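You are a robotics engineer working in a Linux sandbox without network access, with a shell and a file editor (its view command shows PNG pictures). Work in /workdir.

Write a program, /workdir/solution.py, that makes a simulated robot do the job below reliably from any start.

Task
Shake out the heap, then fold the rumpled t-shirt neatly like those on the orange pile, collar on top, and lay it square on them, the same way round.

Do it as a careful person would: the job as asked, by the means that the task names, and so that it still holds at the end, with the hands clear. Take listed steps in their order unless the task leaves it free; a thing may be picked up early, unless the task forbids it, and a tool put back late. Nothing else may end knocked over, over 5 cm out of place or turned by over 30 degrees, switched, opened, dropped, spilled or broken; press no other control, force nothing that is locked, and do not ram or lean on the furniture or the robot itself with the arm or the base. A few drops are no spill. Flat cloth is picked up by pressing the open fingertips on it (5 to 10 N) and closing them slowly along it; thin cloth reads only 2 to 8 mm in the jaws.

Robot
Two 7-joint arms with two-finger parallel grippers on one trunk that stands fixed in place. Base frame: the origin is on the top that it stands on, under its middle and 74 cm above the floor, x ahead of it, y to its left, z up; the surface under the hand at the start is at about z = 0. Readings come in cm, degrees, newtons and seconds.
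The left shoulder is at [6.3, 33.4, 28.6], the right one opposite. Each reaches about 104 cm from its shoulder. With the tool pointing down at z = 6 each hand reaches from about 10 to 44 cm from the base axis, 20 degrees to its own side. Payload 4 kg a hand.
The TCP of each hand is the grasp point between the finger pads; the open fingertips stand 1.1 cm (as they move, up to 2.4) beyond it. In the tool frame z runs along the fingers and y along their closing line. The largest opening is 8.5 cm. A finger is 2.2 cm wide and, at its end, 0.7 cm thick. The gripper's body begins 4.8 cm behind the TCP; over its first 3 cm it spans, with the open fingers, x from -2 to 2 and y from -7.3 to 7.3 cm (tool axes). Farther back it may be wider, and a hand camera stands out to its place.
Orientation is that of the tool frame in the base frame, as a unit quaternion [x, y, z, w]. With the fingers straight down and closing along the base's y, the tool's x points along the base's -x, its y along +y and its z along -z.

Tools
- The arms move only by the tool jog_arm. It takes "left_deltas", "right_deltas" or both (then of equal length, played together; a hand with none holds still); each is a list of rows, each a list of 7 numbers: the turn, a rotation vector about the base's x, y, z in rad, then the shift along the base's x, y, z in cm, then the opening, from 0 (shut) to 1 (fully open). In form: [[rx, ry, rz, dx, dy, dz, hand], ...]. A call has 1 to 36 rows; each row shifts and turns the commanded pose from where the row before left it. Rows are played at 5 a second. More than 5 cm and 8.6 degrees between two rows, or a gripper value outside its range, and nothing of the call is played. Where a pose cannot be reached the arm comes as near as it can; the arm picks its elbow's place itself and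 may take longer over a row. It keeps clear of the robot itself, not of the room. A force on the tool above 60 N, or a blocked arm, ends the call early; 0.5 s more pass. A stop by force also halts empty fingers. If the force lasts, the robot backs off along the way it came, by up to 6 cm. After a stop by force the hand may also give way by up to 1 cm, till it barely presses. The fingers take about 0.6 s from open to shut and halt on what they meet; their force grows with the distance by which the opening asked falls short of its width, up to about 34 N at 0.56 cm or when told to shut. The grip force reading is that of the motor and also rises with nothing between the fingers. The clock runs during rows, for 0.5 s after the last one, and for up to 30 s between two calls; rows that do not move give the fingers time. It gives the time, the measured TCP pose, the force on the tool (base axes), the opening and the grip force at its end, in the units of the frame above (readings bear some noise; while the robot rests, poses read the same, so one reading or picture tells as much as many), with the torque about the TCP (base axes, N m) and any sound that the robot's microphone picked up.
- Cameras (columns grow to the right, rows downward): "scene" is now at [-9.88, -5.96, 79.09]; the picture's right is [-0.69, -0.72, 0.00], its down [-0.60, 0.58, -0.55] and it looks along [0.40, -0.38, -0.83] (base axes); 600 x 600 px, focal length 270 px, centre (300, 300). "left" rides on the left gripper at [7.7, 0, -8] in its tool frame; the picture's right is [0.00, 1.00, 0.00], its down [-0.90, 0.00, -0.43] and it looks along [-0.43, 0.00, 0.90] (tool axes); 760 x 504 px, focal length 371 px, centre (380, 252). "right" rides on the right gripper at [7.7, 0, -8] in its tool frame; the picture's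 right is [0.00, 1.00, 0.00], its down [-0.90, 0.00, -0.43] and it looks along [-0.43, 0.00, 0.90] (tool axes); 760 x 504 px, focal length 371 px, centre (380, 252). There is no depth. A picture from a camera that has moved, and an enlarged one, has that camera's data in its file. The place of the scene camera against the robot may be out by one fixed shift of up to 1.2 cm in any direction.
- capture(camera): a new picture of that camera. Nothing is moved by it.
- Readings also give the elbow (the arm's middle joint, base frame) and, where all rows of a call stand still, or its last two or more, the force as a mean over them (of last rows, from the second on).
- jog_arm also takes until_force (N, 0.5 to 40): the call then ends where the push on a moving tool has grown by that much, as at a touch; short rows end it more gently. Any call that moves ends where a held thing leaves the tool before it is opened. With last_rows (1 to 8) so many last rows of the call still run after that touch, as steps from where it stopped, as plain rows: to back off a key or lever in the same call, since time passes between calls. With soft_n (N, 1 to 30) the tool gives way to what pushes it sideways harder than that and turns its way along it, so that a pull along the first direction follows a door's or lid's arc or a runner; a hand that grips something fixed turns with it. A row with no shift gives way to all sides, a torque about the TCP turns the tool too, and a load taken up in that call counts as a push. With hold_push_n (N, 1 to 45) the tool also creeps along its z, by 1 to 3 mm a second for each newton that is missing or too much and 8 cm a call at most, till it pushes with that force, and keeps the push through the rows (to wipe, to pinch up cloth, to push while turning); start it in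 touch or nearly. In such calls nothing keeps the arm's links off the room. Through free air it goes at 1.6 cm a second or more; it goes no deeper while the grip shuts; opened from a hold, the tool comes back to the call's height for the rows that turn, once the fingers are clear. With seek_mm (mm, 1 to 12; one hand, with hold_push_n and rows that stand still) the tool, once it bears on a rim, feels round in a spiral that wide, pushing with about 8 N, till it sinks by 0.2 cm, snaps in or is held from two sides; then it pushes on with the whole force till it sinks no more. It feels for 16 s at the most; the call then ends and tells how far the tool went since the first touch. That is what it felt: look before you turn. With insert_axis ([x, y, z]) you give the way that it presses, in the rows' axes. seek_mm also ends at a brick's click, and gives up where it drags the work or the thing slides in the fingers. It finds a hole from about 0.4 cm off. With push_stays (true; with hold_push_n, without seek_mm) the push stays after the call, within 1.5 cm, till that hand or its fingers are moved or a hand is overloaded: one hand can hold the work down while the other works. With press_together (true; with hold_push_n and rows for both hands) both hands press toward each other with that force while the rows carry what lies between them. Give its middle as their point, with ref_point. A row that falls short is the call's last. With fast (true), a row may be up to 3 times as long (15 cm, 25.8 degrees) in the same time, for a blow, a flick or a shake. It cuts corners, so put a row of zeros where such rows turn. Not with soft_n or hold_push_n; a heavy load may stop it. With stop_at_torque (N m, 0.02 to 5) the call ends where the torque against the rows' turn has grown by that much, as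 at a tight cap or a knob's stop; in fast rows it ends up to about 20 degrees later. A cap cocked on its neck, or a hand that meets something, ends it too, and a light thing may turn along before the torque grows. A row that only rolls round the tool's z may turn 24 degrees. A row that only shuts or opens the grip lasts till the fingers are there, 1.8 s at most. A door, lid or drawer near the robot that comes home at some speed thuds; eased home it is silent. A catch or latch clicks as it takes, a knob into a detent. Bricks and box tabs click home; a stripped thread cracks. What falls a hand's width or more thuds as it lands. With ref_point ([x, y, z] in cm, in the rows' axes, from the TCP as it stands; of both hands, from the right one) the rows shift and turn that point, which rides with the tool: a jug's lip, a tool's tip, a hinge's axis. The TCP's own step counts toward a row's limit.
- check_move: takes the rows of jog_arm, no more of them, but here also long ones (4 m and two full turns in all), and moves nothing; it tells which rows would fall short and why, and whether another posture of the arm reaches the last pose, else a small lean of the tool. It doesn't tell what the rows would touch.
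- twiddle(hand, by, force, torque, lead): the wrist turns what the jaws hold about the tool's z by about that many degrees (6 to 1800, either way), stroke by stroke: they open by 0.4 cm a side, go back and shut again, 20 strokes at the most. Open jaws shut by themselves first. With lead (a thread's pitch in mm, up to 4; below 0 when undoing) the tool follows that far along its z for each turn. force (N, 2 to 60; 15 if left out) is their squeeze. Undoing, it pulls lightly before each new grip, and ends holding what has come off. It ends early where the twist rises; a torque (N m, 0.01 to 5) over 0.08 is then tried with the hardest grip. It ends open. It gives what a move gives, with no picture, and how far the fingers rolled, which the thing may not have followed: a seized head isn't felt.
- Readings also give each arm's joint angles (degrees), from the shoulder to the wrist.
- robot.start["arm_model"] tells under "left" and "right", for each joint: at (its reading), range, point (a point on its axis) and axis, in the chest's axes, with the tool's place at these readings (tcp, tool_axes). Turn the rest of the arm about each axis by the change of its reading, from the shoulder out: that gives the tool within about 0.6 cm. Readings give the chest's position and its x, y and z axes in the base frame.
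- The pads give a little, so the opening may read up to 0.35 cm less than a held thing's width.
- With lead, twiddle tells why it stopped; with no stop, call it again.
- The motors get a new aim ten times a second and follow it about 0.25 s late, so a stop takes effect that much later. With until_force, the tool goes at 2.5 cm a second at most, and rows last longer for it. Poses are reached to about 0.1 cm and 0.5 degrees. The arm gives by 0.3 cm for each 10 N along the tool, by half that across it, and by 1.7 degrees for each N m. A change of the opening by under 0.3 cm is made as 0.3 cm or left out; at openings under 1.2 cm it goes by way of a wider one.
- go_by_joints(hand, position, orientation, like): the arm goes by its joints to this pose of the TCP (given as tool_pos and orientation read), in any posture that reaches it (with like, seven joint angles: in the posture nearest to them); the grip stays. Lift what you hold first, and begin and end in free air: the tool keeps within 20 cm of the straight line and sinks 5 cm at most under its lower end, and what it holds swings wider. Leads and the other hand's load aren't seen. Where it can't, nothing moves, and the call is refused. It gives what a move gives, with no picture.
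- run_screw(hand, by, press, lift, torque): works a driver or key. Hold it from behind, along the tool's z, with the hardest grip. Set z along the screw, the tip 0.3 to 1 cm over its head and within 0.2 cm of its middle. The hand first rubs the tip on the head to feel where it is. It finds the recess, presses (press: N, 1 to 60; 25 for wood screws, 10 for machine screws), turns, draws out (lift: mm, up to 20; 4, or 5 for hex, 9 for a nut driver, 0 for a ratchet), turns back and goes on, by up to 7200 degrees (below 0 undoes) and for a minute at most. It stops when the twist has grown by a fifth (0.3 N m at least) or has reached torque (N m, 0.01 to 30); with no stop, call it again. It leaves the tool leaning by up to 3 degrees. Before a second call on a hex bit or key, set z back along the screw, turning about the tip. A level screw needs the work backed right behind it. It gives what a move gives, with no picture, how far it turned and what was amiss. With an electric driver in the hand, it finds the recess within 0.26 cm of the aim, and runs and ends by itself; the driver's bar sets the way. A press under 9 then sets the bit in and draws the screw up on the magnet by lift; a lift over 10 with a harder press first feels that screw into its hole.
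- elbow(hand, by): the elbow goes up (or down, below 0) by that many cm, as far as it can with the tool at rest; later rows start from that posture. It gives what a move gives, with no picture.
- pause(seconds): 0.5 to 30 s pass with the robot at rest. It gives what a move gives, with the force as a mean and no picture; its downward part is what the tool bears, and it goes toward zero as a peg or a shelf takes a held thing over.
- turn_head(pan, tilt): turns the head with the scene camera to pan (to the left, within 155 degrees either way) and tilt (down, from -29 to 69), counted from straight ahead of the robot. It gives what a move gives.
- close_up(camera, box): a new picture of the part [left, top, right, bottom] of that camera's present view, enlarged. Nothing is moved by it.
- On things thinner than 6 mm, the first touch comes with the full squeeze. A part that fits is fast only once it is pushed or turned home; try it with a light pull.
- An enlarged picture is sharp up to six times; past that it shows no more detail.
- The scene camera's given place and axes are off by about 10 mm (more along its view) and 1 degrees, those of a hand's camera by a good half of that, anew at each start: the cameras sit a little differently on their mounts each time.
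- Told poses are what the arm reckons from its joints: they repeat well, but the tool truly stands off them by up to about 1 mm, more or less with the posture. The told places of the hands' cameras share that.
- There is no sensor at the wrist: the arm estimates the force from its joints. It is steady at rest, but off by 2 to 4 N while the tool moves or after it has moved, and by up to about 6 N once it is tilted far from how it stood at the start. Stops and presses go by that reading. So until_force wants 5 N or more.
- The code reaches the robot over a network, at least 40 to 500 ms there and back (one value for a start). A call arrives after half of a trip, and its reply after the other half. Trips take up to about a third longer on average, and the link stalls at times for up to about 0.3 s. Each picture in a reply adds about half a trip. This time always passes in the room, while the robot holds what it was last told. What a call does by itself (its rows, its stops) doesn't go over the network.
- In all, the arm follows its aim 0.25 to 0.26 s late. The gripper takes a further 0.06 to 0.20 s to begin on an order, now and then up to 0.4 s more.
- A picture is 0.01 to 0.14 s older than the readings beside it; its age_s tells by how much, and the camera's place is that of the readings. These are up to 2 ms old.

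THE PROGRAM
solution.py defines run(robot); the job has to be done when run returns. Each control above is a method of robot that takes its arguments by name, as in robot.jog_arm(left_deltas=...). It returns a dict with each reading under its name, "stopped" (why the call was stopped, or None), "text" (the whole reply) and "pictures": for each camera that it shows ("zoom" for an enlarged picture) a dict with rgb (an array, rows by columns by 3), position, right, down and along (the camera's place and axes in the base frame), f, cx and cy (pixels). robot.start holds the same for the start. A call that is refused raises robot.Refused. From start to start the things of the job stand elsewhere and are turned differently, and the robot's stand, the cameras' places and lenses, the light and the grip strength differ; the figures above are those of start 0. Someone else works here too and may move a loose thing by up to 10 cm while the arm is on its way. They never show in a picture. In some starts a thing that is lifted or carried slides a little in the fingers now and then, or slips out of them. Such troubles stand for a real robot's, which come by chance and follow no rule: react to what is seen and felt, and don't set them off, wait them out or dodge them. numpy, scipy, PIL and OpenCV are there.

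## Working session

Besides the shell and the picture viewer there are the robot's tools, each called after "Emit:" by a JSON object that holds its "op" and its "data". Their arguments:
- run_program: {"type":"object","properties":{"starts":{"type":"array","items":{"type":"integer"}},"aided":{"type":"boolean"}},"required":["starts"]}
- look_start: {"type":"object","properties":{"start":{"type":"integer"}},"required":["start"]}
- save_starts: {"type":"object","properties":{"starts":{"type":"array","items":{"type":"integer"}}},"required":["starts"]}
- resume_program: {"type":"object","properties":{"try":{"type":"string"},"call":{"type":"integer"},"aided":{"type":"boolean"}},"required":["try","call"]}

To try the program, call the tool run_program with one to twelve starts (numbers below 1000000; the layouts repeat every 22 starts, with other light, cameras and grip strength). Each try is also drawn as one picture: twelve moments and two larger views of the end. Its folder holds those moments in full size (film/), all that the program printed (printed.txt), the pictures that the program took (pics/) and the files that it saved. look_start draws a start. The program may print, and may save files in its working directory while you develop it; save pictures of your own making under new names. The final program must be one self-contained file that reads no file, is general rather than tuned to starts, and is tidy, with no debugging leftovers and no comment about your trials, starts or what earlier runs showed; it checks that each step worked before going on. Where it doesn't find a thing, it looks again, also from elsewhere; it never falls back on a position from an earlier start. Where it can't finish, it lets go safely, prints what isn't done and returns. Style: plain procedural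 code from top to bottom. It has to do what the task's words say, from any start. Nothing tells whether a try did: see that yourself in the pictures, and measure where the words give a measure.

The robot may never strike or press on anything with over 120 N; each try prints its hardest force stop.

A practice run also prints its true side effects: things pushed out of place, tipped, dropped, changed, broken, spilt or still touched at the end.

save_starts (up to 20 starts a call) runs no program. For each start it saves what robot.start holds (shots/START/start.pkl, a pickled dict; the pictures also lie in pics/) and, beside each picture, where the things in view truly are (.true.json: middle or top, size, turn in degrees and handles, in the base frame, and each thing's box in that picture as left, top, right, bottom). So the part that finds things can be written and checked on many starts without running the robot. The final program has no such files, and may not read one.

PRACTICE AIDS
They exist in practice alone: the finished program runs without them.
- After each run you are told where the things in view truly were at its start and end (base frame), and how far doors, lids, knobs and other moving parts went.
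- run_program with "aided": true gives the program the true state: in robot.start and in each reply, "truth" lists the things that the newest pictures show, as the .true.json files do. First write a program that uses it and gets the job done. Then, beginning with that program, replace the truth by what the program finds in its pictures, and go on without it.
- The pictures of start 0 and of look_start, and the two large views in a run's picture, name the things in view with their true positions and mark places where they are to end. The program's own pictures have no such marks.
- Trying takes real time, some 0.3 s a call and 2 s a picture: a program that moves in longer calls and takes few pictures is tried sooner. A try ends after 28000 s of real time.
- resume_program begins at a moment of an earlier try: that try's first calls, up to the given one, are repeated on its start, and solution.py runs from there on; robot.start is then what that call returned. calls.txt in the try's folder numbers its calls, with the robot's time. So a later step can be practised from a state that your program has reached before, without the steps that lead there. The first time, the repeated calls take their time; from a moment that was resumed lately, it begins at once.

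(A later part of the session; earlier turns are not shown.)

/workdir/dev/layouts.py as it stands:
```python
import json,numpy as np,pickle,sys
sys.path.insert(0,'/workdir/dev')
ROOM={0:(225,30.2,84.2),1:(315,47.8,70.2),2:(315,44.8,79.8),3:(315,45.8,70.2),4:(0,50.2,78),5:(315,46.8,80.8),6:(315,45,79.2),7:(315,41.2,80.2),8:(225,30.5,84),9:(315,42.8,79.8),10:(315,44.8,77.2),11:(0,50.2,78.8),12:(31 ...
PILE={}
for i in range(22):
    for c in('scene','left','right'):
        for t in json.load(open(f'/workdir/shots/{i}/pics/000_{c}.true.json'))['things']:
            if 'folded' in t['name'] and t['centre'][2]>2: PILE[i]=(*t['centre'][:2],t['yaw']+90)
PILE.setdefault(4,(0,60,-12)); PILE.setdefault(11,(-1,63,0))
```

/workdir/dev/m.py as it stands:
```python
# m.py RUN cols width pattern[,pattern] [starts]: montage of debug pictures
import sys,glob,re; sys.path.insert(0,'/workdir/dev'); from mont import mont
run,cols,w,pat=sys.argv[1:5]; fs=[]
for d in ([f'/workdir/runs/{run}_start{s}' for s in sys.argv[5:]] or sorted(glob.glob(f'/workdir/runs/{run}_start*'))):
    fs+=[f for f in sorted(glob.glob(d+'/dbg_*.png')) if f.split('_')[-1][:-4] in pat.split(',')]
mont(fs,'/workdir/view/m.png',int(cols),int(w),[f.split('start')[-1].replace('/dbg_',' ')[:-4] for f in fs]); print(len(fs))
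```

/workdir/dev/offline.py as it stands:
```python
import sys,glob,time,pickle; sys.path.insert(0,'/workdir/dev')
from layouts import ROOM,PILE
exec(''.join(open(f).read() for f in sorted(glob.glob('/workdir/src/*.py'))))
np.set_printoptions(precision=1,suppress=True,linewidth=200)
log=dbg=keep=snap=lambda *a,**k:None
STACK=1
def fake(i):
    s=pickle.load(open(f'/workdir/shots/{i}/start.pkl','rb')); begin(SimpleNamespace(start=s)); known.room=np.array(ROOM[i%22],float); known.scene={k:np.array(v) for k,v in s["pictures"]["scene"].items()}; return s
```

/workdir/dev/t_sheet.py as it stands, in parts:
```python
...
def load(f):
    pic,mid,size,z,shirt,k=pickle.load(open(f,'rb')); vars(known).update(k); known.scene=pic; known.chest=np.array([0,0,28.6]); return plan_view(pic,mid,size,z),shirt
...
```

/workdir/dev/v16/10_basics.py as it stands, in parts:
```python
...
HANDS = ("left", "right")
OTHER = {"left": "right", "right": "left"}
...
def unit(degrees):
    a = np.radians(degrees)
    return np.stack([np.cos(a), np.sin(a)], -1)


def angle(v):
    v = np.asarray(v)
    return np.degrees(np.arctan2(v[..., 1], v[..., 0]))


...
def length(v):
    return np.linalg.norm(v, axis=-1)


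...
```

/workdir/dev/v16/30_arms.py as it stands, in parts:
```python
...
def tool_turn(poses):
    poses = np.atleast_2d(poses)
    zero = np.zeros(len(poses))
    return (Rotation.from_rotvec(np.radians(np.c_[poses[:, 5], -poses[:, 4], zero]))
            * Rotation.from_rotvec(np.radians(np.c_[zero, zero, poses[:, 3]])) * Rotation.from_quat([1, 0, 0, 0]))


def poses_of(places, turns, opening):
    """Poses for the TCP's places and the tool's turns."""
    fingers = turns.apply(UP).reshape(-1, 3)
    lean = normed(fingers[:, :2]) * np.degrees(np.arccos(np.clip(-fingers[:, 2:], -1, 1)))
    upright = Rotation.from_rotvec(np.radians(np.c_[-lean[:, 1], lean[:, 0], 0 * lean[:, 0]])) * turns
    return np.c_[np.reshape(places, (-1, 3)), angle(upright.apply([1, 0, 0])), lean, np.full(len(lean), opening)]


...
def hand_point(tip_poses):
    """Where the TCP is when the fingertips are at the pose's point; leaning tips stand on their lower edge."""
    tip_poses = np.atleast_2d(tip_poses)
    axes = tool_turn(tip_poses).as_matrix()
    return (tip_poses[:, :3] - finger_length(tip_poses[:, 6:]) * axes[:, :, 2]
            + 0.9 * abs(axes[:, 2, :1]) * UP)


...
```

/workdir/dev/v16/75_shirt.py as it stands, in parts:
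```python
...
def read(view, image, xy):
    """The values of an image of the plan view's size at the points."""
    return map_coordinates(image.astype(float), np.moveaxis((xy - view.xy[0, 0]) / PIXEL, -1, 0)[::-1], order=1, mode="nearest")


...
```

View /workdir/view/m.png

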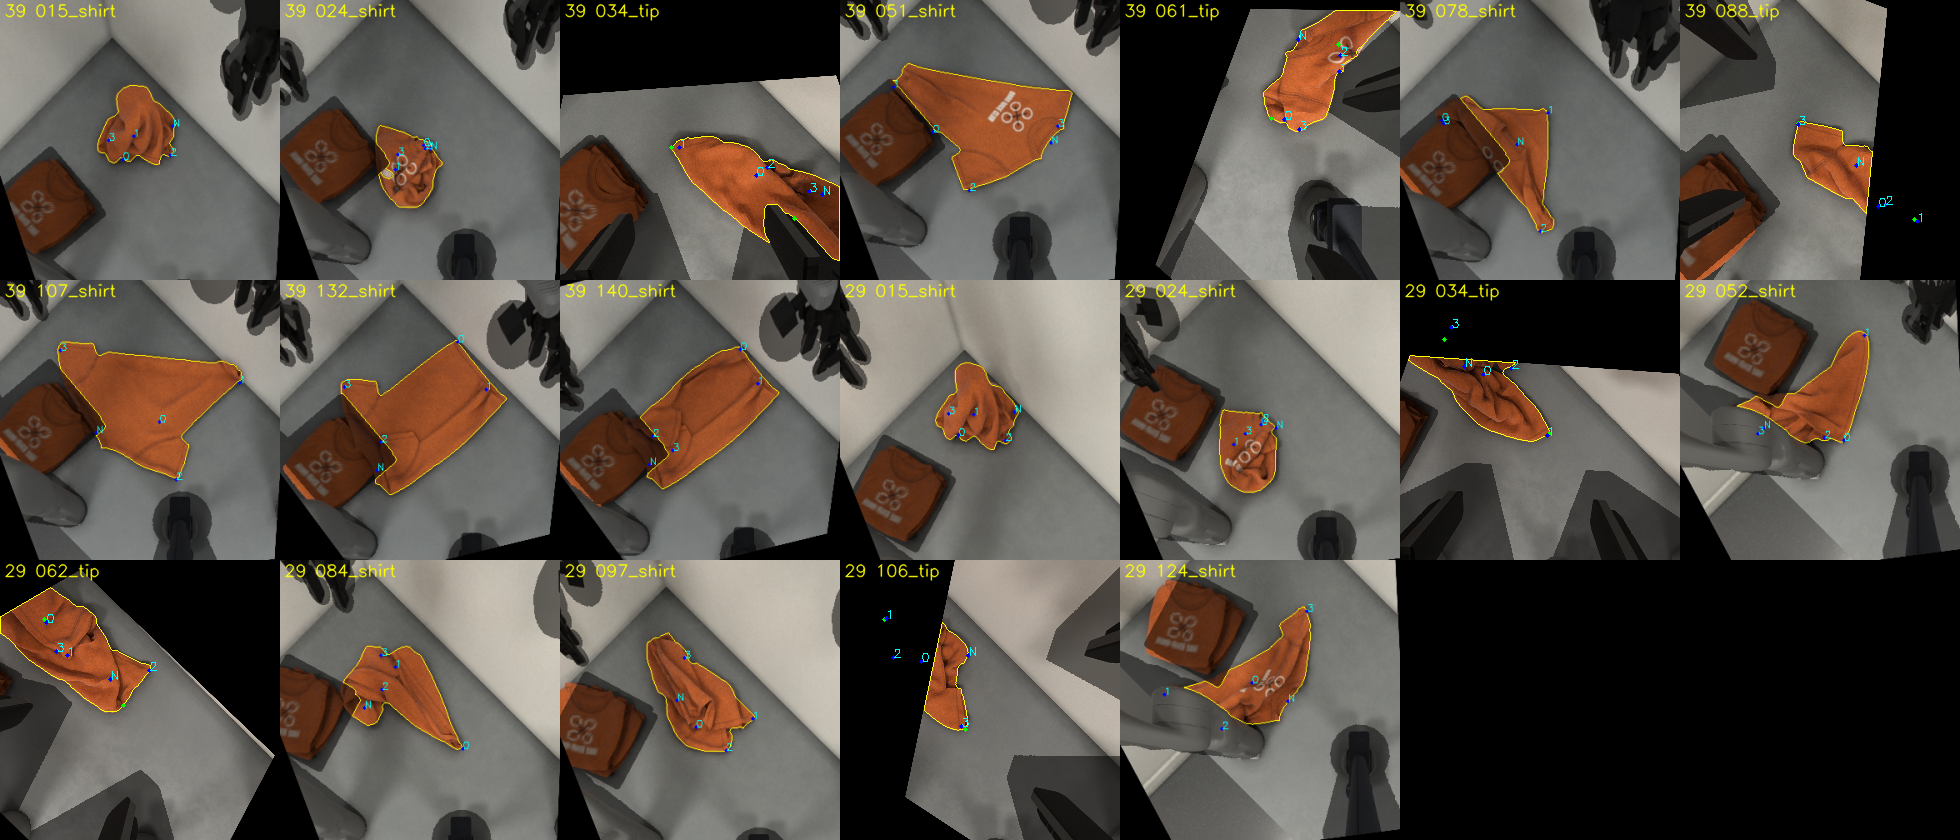

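```bash
cd /workdir; cat > dev/t_tw.py <<'E'
exec(open('/workdir/dev/offline.py').read())
import re
def calls(d):
    out=[]; f=open(d+'/calls.pkl','rb')
    while True:
        try: out.append(pickle.load(f))
        except EOFError: return {r['time']:r for _,_,r in out}
def state(r,hem):
    P={h:poses_of(r[h+'_tool_pos'],Rotation.from_quat(r[h+'_orientation']),0)[0] for h in HANDS}
    tip={h:2*P[h][:3]-hand_point(P[h])[0] for h in HANDS}; d=tip[OTHER[hem]]-tip[hem]; a=angle(d); o=''
    for h in (hem,OTHER[hem]):
        ax=tool_turn(P[h]).as_matrix()[0]; o+=f' tw{(angle(ax[:,0])-a+90)%180-90:4.0f} lean(al,n){(P[h][4:6]@unit(a+np.array([0,90])).T).round()}'
    return f'span {length(d):.1f} a{a:.0f}'+o
for d in sorted(glob.glob(f'/workdir/runs/{sys.argv[1]}_start*')):
    C=calls(d); t=None; pin=None; L=open(d+'/log.txt').read().split('\n')
    for i,l in enumerate(L):
        m=re.match(r'\[(\d+) \w+ t=([\d.]+)',l)
        if m: t=float(m[2])
        if l.startswith('PINCH'): pin=t
        if l.startswith('first fold'):
            hem=l.split()[3]; print(d[-2:],l[11:40]); print('   pinch',state(C[pin],hem)); print('   show ',state(C[t],hem))
            ts=[float(m[1]) for x in L[i:i+30] for m in [re.match(r'\[\d+ jog\w+ t=([\d.]+)',x)] if m]
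            print('   hang ',state(C[ts[2]],hem)); print('   end  ',state(C[ts[4]],hem))
E
python dev/t_tw.py 016; python dev/m.py 016 5 300 front
```

```text
22 -1 right 70 [ 16.3 -25.7 330.
   pinch span 36.6 a-19 tw   1 lean(al,n)[-30.  -2.] tw -14 lean(al,n)[ 1. -2.]
   show  span 37.3 a140 tw   1 lean(al,n)[  4. -19.] tw -13 lean(al,n)[-26.  14.]
   hang  span 37.1 a60 tw   2 lean(al,n)[ 5. -9.] tw -14 lean(al,n)[-11. -41.]
   end   span 35.4 a45 tw  18 lean(al,n)[-30.  -0.] tw   3 lean(al,n)[-14.  14.]
22 -1 right 70 [ 16.3 -25.7 330.
   pinch span 34.8 a-16 tw  -3 lean(al,n)[-30.  -0.] tw -17 lean(al,n)[ 0. -1.]
   show  span 37.6 a140 tw  -2 lean(al,n)[  3. -19.] tw -16 lean(al,n)[-27.  14.]
   hang  span 37.1 a60 tw  -2 lean(al,n)[ 5. -9.] tw -17 lean(al,n)[-11. -40.]
   end   span 35.5 a45 tw  14 lean(al,n)[-30.  -0.] tw  -1 lean(al,n)[-14.  14.]
27 1 left 68 [ 13.   26.4 230. ]
   pinch span 36.1 a-160 tw -30 lean(al,n)[-9.  7.] tw -29 lean(al,n)[17. -9.]
   show  span 37.7 a-90 tw -30 lean(al,n)[ 2. 10.] tw -29 lean(al,n)[-10.  17.]
   hang  span 37.0 a-40 tw -31 lean(al,n)[9. 5.] tw -20 lean(al,n)[ 4. 55.]
   end   span 35.5 a-25 tw -50 lean(al,n)[-30.  -1.] tw -46 lean(al,n)[0. 0.]
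30 1 right 86 [ 16.3 -21.7 300. 
   pinch span 33.5 a62 tw   0 lean(al,n)[-20.   1.] tw   0 lean(al,n)[-0.  1.]
   show  span 37.5 a90 tw  -0 lean(al,n)[-20.  -0.] tw  -1 lean(al,n)[-10. -18.]
   hang  span 37.1 a30 tw   7 lean(al,n)[-25.  33.] tw   2 lean(al,n)[ 10. -17.]
   end   span 35.6 a45 tw  -7 lean(al,n)[-16.  39.] tw -15 lean(al,n)[ -0. -10.]
31 1 left 101 [ 57.3  40.8 130. 
   pinch span 34.1 a162 tw -26 lean(al,n)[-36.  20.] tw -26 lean(al,n)[ 26. -12.]
   show  span 36.7 a-100 tw -28 lean(al,n)[17. 25.] tw -26 lean(al,n)[-13.  15.]
   hang  span 36.5 a-140 tw -20 lean(al,n)[-3. 42.] tw -25 lean(al,n)[-23.  20.]
   end   span 34.9 a-125 tw -38 lean(al,n)[-6. 29.] tw -39 lean(al,n)[ -5. -30.]
31 -1 left 80 [ 58.4  21.2 120. 
   pinch span 35.4 a-121 tw  -3 lean(al,n)[-10.  -1.] tw  -3 lean(al,n)[-0. -2.]
   show  span 37.1 a-100 tw  -3 lean(al,n)[-8.  6.] tw  -1 lean(al,n)[-13.  15.]
   hang  span 37.0 a-150 tw  -3 lean(al,n)[-10.  -2.] tw   2 lean(al,n)[ -7. -55.]
   end   span 35.4 a-165 tw  13 lean(al,n)[-5. 19.] tw  42 lean(al,n)[ 3. 10.]
39 -1 right 190 [54.4 -5.  40. ]
   pinch span 34.7 a147 tw -17 lean(al,n)[-29.   7.] tw  29 lean(al,n)[-0. -1.]
   show  span 36.8 a80 tw -18 lean(al,n)[-17. -25.] tw  27 lean(al,n)[ -7. -19.]
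   hang  span 36.6 a130 tw -20 lean(al,n)[-26. -65.] tw  25 lean(al,n)[ -9. -29.]
   end   span 35.1 a115 tw  -4 lean(al,n)[-13. -27.] tw  44 lean(al,n)[9. 4.]
40 -1 right 75 [ 16.3 -25.7 330.
   pinch span 35.5 a-17 tw  -2 lean(al,n)[-30.  -1.] tw  -2 lean(al,n)[ 0. -1.]
   show  span 36.7 a130 tw  -1 lean(al,n)[  7. -19.] tw   1 lean(al,n)[-29.   9.]
   hang  span 36.5 a60 tw  -1 lean(al,n)[ 5. -9.] tw  -5 lean(al,n)[-11. -41.]
   end   span 35.0 a45 tw  15 lean(al,n)[-30.   0.] tw  13 lean(al,n)[-0. 10.]
42 -1 left 87 [ 60.8  19.9 110. 
   pinch span 29.5 a-53 tw   2 lean(al,n)[0. 1.] tw  17 lean(al,n)[10.  5.]
   show  span 36.8 a-100 tw   1 lean(al,n)[ 0. -0.] tw  18 lean(al,n)[-13.  16.]
   hang  span 36.2 a-160 tw  12 lean(al,n)[-27. -13.] tw  16 lean(al,n)[ 19. -67.]
   end   span 34.7 a-175 tw  51 lean(al,n)[-37.  20.] tw  31 lean(al,n)[-0.  0.]
9
```

View /workdir/view/m.png

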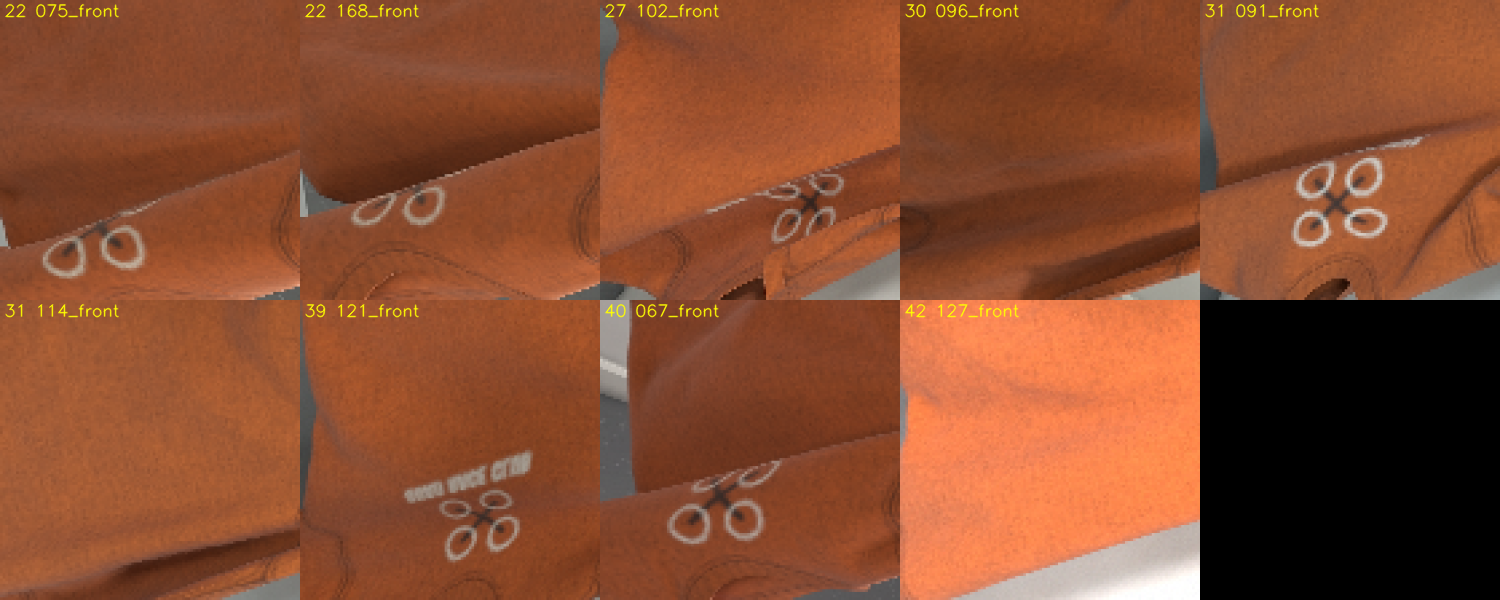

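```bash
cd /workdir; grep -n "def shake_out" -A28 dev/v15/80_opening.py | head -60; grep -n "def shake_out" -A25 dev/old2_80_opening.py | head -50; python dev/sum.py 015 | cut -c1-330; which gcc cc g++ clang; python -c "import numba" 2>&1 | tail -1
```

```text
147:def shake_out(hand):
148-    """With the shirt in one hand: find its lowest corner for the other hand, and spread it between them."""
149-    take_tip(OTHER[hand], trail(hand, 60, 26, 31))
150-    spread()
151-
152-
153-def open_heap(heap):
154-    """Pick up the heap and change over to one of its corners. Gives the hand that holds it then."""
155-    hand = take_heap(heap)
156-    take_tip(OTHER[hand], trail(hand, 42, 8, 28))
157-    release([hand])
158-    return OTHER[hand]
159-
160-
161-def let_go():
162-    """Let down what the hands hold, on the free table, and open them."""
163-    holding = [h for h in HANDS if holds(h) and fingertips(h)[2] > 9][:1]
164-    try:
165-        release([h for h in HANDS if not known.pose[h][6] and h not in holding])
166-        for hand in holding:
167-            trail(hand, max(fingertips(hand)[2], 30), 4, 0)
168-    except Failed as why:
169-        print(f"Letting go where the hands are: {why}.")
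170-    release([h for h in HANDS if not known.pose[h][6]])
171-    known.held = None if holding or known.held is None else known.shirt[None]
172-
173-
134:def shake_out(hand):
135-    """With the shirt in one hand: find its lowest corner for the other hand, and spread it between them."""
136-    take_tip(OTHER[hand], trail(hand, 60, 26, 31))
137-    spread()
138-
139-
140-def open_heap(heap):
141-    """Pick up the heap and change over to one of its corners. Gives the hand that holds it then."""
142-    hand = take_heap(heap)
143-    take_tip(OTHER[hand], trail(hand, 42, 8, 28))
144-    release([hand])
145-    return OTHER[hand]
146-
147-
0 (3383s) 0:! slant 0.2 P[.36] P[.44] st56.6/5.5 52:sheet 0.63 take inf P[.36] P[.24] st56.8/4.2 82:sheet 0.69 take 14.8 P[.44,.36] st43.0/5.6 96:Z 1 right 115 107:! open [-0.5 -0. ] 0.0 [17. 3.9] [27.5 38.1] 107:B right P[.24,.4] 112:! drawn None 116:! strip [22.1 21.5] out 22.5 hem [-1.5 -1.6 -1.7 -1.9 -2.3 -2.6 -2.9] shoulder
1 (3288s) 0:! slant 0.1 P[.52] P[.48] st46.3/3.9 49:sheet 2.32 take inf P[.28] P[.28] st54.3/1.9 79:sheet 0.75 take inf P[.41] P[.52] st51.6/3.5 108:sheet 1.15 take inf P[.28] P[.28] st54.2/3.8 138:sheet 0.81 take inf 138:! out of wall time
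13 (3321s) 0:! slant 0.2 P[.45] P[.28] st51.5/4.4 52:sheet 2.41 take inf P[.28] P[.39] st43.8/4.1 77:sheet 1.17 take 21.2 P[.2,.36] st38.1/4.2 87:Z 1 left 120 97:! open [ 1. -0.] 4.0 [15.5 7.2] [22.5 43.6] 97:B right P[.28,.25] 102:! drawn array[1.9, 0. ], 10.0 106:! strip [19.6 20.5] out 20.7 hem [ 1.1 0.9 0.8 0.8 -0.7 -0.5 -1.
17 (3581s) 0:! slant 0.1 P[.26] P[.49] st51.2/5.4 52:sheet 1.92 take inf P[.26] P[.33] st54.2/2.9 81:sheet 0.77 take 144.0 P[.33,.26] st40.7/3.3 94:Z -1 right 259 103:F the first fold has no s@ retried 105:sheet 1.04 take 21.0 P[.4,.4] st40.7/4.2 118:Z -1 left 118 127:! open [-1.2 0. ] -1.0 [15.2 0.7] [25.4 31.3] 127:B left P[.4
2 (3312s) 0:! slant 0.2 P[.38] P[.35] st48.8/3.5 52:sheet 1.53 take inf P[.45] P[.29] st54.1/2.9 83:sheet 0.55 take inf P[.32] P[.38] st48.7/4.8 111:sheet 1.43 take inf P[.32] P[.29] st54.1/2.7 140:sheet 0.73 take inf 140:! out of wall time
20 (3846s) 0:! slant 0 P[.35] P[.53] st46.2/4.5 51:sheet 1.98 take inf P[.33] P[.28] 64:F an arm would come too n@ follow P[.25] P[.33] st56.7/3.6 114:sheet 0.7 take 13.4 P[.35,.35] st42.9/3.6 126:Z 1 right 100 135:! open [1.4 0. ] 2.0 [17.2 4. ] [25.8 37.9] 135:B right P[.28,.33] 140:! drawn array[0.4, 0. ], 1.5 144:! strip [19
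3 (3005s) 0:! slant 0 P[.55] P[.32] st51.5/2.6 51:sheet 1.89 take inf P[.25] P[.29] st55.5/3.2 82:sheet 0.38 take inf P[.25] P[.44] st53.9/4.4 113:sheet 1.35 take inf 113:! out of wall time
5 (3039s) 0:! slant 0.1 26:F the shirt's tip was not@ hang_by_side P[.2] P[.36] st48.5/5.1 67:sheet 1.73 take inf P[.32] P[.36] st56.7/2.9 97:sheet 0.8 take inf P[.36] P[.28] st54.2/2.0 130:sheet 0.55 take inf 130:! out of wall time
6 (2968s) 0:! slant 0.2 P[.44] P[.36] st53.9/6.8 52:sheet 1.47 take inf P[.32] P[.4] st56.6/4.6 83:sheet 0.66 take 34.4 P[.4,.36] st42.8/6.2 95:Z 1 right 173 104:! open [ 3.3 -0. ] 5.0 [8.6 6.4] [26.6 33.2] 104:B right P[.32,.65] 109:! drawn array[-8.5, 0.2], -15.0 113:! strip [15.3 20.8] out 21.7 hem [-4.2 -4.1 -5.2 -5.4 -5. -4
7 (3683s) 0:! slant 0 P[.52] P[.24] st54.0/4.0 57:sheet 2.32 take inf P[.28] P[.28] st56.6/3.7 87:sheet 0.56 take 75.0 P[.28,.28] st43.0/7.2 101:Z 1 left 192 107:out of reach, approached as far as the arm 108:out of reach, approached as far as the arm 111:! open [-4.7 0.1] -8.0 [14.8 0.8] [32.3 29.9] 111:B right P[.28,.4] 118:! 
8 (3343s) 0:! slant 0.1 P[.4] P[.64] st48.7/6.1 52:sheet 1.56 take inf P[.24] P[.29] st51.4/2.6 79:sheet 0.78 take 39.3 P[.2,.2] st43.2/2.0 92:Z -1 right 141 101:! open [-2.4 0. ] -2.0 [20.7 3. ] [28.5 36.6] 101:B right P[.48,.35] 106:! drawn array[-3.1, 0.1], -11.3 110:! strip [21. 21.9] out 24.0 hem [3.2 3.5 3.6 3.6 3.2 3.3 3.
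9 (3141s) 0:! slant 0.1 P[.33] P[.35] st54.1/3.3 53:sheet 1.57 take inf P[.2] P[.33] st55.3/3.3 85:sheet 0.53 take inf P[.25] P[.4] st54.1/3.6 114:sheet 0.67 take inf 114:! out of wall time
ModuleNotFoundError: No module named 'numba'which: no gcc in (/usr/local/sbin:/usr/local/bin:/usr/sbin:/usr/bin:/sbin:/bin)
which: no cc in (/usr/local/sbin:/usr/local/bin:/usr/sbin:/usr/bin:/sbin:/bin)
which: no g++ in (/usr/local/sbin:/usr/local/bin:/usr/sbin:/usr/bin:/sbin:/bin)
which: no clang in (/usr/local/sbin:/usr/local/bin:/usr/sbin:/usr/bin:/sbin:/bin)
```

```bash
cd /workdir; wc -l src/*.py dev/e7.py dev/devtools.py; cat dev/mk.sh; cat src/10_basics.py src/20_camera.py
```

```text
   67 src/10_basics.py
  115 src/20_camera.py
  273 src/30_arms.py
  227 src/40_moves.py
  131 src/50_looking.py
  211 src/60_table.py
  127 src/70_grips.py
  179 src/75_shirt.py
  190 src/80_opening.py
  236 src/85_folding.py
   57 src/99_run.py
   58 dev/e7.py
   59 dev/devtools.py
 1930 total
#!/bin/bash
# practice build: sources + logging + an experiment
cd /workdir; cat src/*.py dev/devtools.py $1 > solution.py; python3 -m py_compile solution.py && echo built; date
import cv2
import numpy as np
from functools import cache as remembered
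from itertools import islice, product
from scipy.ndimage import distance_transform_edt, map_coordinates
from scipy.optimize import least_squares
from scipy.spatial.transform import Rotation
from scipy.stats import theilslopes
from types import SimpleNamespace

HANDS = ("left", "right")
OTHER = {"left": "right", "right": "left"}
SIGNS = {"left": 1, "right": -1}
UP = np.array([0.0, 0.0, 1.0])

# What the program knows so far: the robot, its last reading, the room, the pile and the cameras' mounts.
known = SimpleNamespace()


class Failed(Exception):
    """A step did not work."""


class Missed(Failed):
    """The fingers did not get hold of the cloth, which lies about as before."""


def unit(degrees):
    a = np.radians(degrees)
    return np.stack([np.cos(a), np.sin(a)], -1)


def angle(v):
    v = np.asarray(v)
    return np.degrees(np.arctan2(v[..., 1], v[..., 0]))


def wrap(degrees):
    return (degrees + 180) % 360 - 180


def length(v):
    return np.linalg.norm(v, axis=-1)


def normed(v):
    return v / np.maximum(length(v), 1e-9)[..., None]


def at(xy, z):
    """Points of the table's plan, raised to the height z."""
    xy = np.asarray(xy, float)[..., :2]
    return np.concatenate([xy, np.broadcast_to(z, xy.shape[:-1])[..., None]], -1)


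def placed(points, frames):
    """Points given in a frame's own axes, in the base frame; a frame is [x, y, heading of its x axis]."""
    points, frames = np.asarray(points, float), np.asarray(frames, float)[..., None, :]
    xy = frames[..., :2] + points[..., :1] * unit(frames[..., 2]) + points[..., 1:2] * unit(frames[..., 2] + 90)
    return xy if points.shape[-1] == 2 else at(xy, points[..., 2])


def within(xy, frame):
    """Points of the base frame in the axes of the frame."""
    return (np.asarray(xy)[..., :2] - frame[:2]) @ unit(frame[2] + np.array([0, 90])).T


# ---------------------------------------------------------------- cameras and the room

TABLE_WIDTH = 70.0


def corrected(pic, mount):
    """The picture with its camera shifted (cm) and turned (degrees) along the camera's own axes."""
    told = np.array([pic["right"], pic["down"], pic["along"]], float)
    right, down, along = Rotation.from_rotvec(np.radians(mount[3:])).as_matrix() @ told
    return dict(pic, position=pic["position"] + mount[:3] @ told, right=right, down=down, along=along)


def project(pic, points):
    d = np.asarray(points, float) - pic["position"]
    depth = np.maximum(d @ pic["along"], 1e-3)
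    return np.stack([pic["cx"] - 0.5 + pic["f"] * (d @ pic["right"]) / depth,
                     pic["cy"] - 0.5 + pic["f"] * (d @ pic["down"]) / depth], -1)


def ray(pic, pixels):
    pixels = np.asarray(pixels, float) + 0.5
    return (pic["along"] + (pixels[..., :1] - pic["cx"]) / pic["f"] * pic["right"]
            + (pixels[..., 1:] - pic["cy"]) / pic["f"] * pic["down"])


def sample(image, pixels, outside=0):
    pixels = np.clip(pixels, -1e4, 1e4).astype(np.float32)
    return cv2.remap(image, pixels[..., 0], pixels[..., 1], cv2.INTER_LINEAR, borderValue=outside)


def redness(rgb):
    """About 0 on grey things and 0.4 or more on orange cloth, whatever the light."""
    rgb = cv2.GaussianBlur(rgb.astype(np.float32), (0, 0), 0.8)
    return (rgb[..., 0] - rgb[..., 2]) / (rgb[..., 0] + rgb[..., 2] + 12)


def grey_brightness(pic):
    """Log brightness of the picture; NaN on and near cloth and the robot."""
    light = cv2.GaussianBlur(pic["rgb"].astype(np.float32).mean(2), (0, 0), 0.8)
    hidden = (redness(pic["rgb"]) > 0.25) | pic["robot"]
    hidden = cv2.dilate(hidden.astype(np.uint8), np.ones((7, 7))) > 0
    return np.where(hidden, np.nan, np.log(light + 5)).astype(np.float32)


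def find_corner(pics):
    """The heading of the back wall and the distances of the back and end walls, roughly."""
    grid = np.stack(np.meshgrid(*[np.arange(-110, 110, 0.5)] * 2), -1)
    votes = []
    for pic in pics:
        plan = sample(grey_brightness(pic), project(pic, at(grid, 0)), np.nan)
        dy, dx = np.gradient(cv2.GaussianBlur(plan, (0, 0), 1.0), 0.5)
        edge = np.hypot(dx, dy) > 0.03
        votes.append(np.c_[grid[edge], angle(np.c_[dx[edge], dy[edge]]), np.minimum(np.hypot(dx, dy)[edge], 0.15)])
    votes = np.vstack(votes)
    distances = np.arange(15, 110, 0.5)

    def strongest_line(votes, heading):
        v = votes[abs(wrap(votes[:, 2] - heading)) < 6]
        weight = np.histogram(v[:, :2] @ unit(heading), distances, weights=v[:, 3])[0]
        weight = np.convolve(weight, [1, 2, 3, 3, 3, 2, 1], "same")
        return weight.max(), distances[weight.argmax()]

    corners = []
    for heading in range(360):
        weight, back = strongest_line(votes, heading)
        on_table = abs(back - votes[:, :2] @ unit(heading) - TABLE_WIDTH / 2) < TABLE_WIDTH / 2 - 4
        end_weight, end = strongest_line(votes[on_table], heading + 90)
        corners.append((weight * end_weight, heading, back, end))
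    return np.array(max(corners)[1:])


def wall_foot(room, wall, along, beyond=0.0):
    """Points where the table meets the back (0) or end (1) wall, so far from their corner."""
    normal, side = unit(room[0] + 90 * wall), unit(room[0] + 90 - 90 * wall)
    xy = (room[1 + wall] + np.asarray(beyond))[..., None] * normal + (room[2 - wall] - along)[..., None] * side
    return at(xy, 0)


def edge_pixels(pic, light, room, wall, reach):
    """Pixels within reach (cm) of a wall's foot at which the dark table gives way to the light wall."""
    along = np.arange(2.0, (130, 62)[wall], 1.0)
    beyond = np.arange(-reach - 1, reach + 1, 0.05)
    pixels = project(pic, wall_foot(room, wall, along[:, None], beyond[None]))
    rise = np.gradient(cv2.GaussianBlur(sample(light, pixels, np.nan), (0, 0), 2.5, sigmaY=0.01), 0.05, axis=1)
    rise = np.nan_to_num(rise, nan=-1)[:, 16:-16]
    best = rise.argmax(1)
    rows = np.flatnonzero((rise.max(1) > 0.2) & (best > 0) & (best < rise.shape[1] - 1))
    return pixels[rows, best[rows] + 16]


def calibrate(shots, room):
    """Fit the walls and the three cameras' mounts so that all pictures agree on the walls' feet."""
    cameras = ("scene",) + HANDS
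    spread = np.array([[0.9] * 3 + [0.7] * 3, [0.4] * 3 + [0.4] * 3, [0.4] * 3 + [0.4] * 3])
    lights = [grey_brightness(pic) for _, pic in shots]
    x = np.r_[room, np.zeros(18)]

    def views(x):
        return [corrected(pic, x[3:].reshape(3, 6)[cameras.index(name)]) for name, pic in shots]

    def misfit(x, edges):
        pics, out = views(x), [x[3:] / spread.ravel()]
        for shot, wall, pixels in edges:
            ends = wall_foot(x, wall, np.array([0.0, 50.0])) - pics[shot]["position"]
            off = normed(ray(pics[shot], pixels)) @ normed(np.cross(*ends)) / 0.004
            out.append(off / np.sqrt(1 + (off / 2) ** 2))
        return np.concatenate(out)

    for reach in (5, 2.5, 1.2):
        edges = [(i, wall, edge_pixels(pic, lights[i], x, wall, reach))
                 for i, pic in enumerate(views(x)) for wall in (0, 1)]
        x = least_squares(misfit, x, args=([e for e in edges if len(e[2]) > 6],), max_nfev=25).x
    return x[:3], dict(zip(cameras, x[3:].reshape(3, 6)))
```

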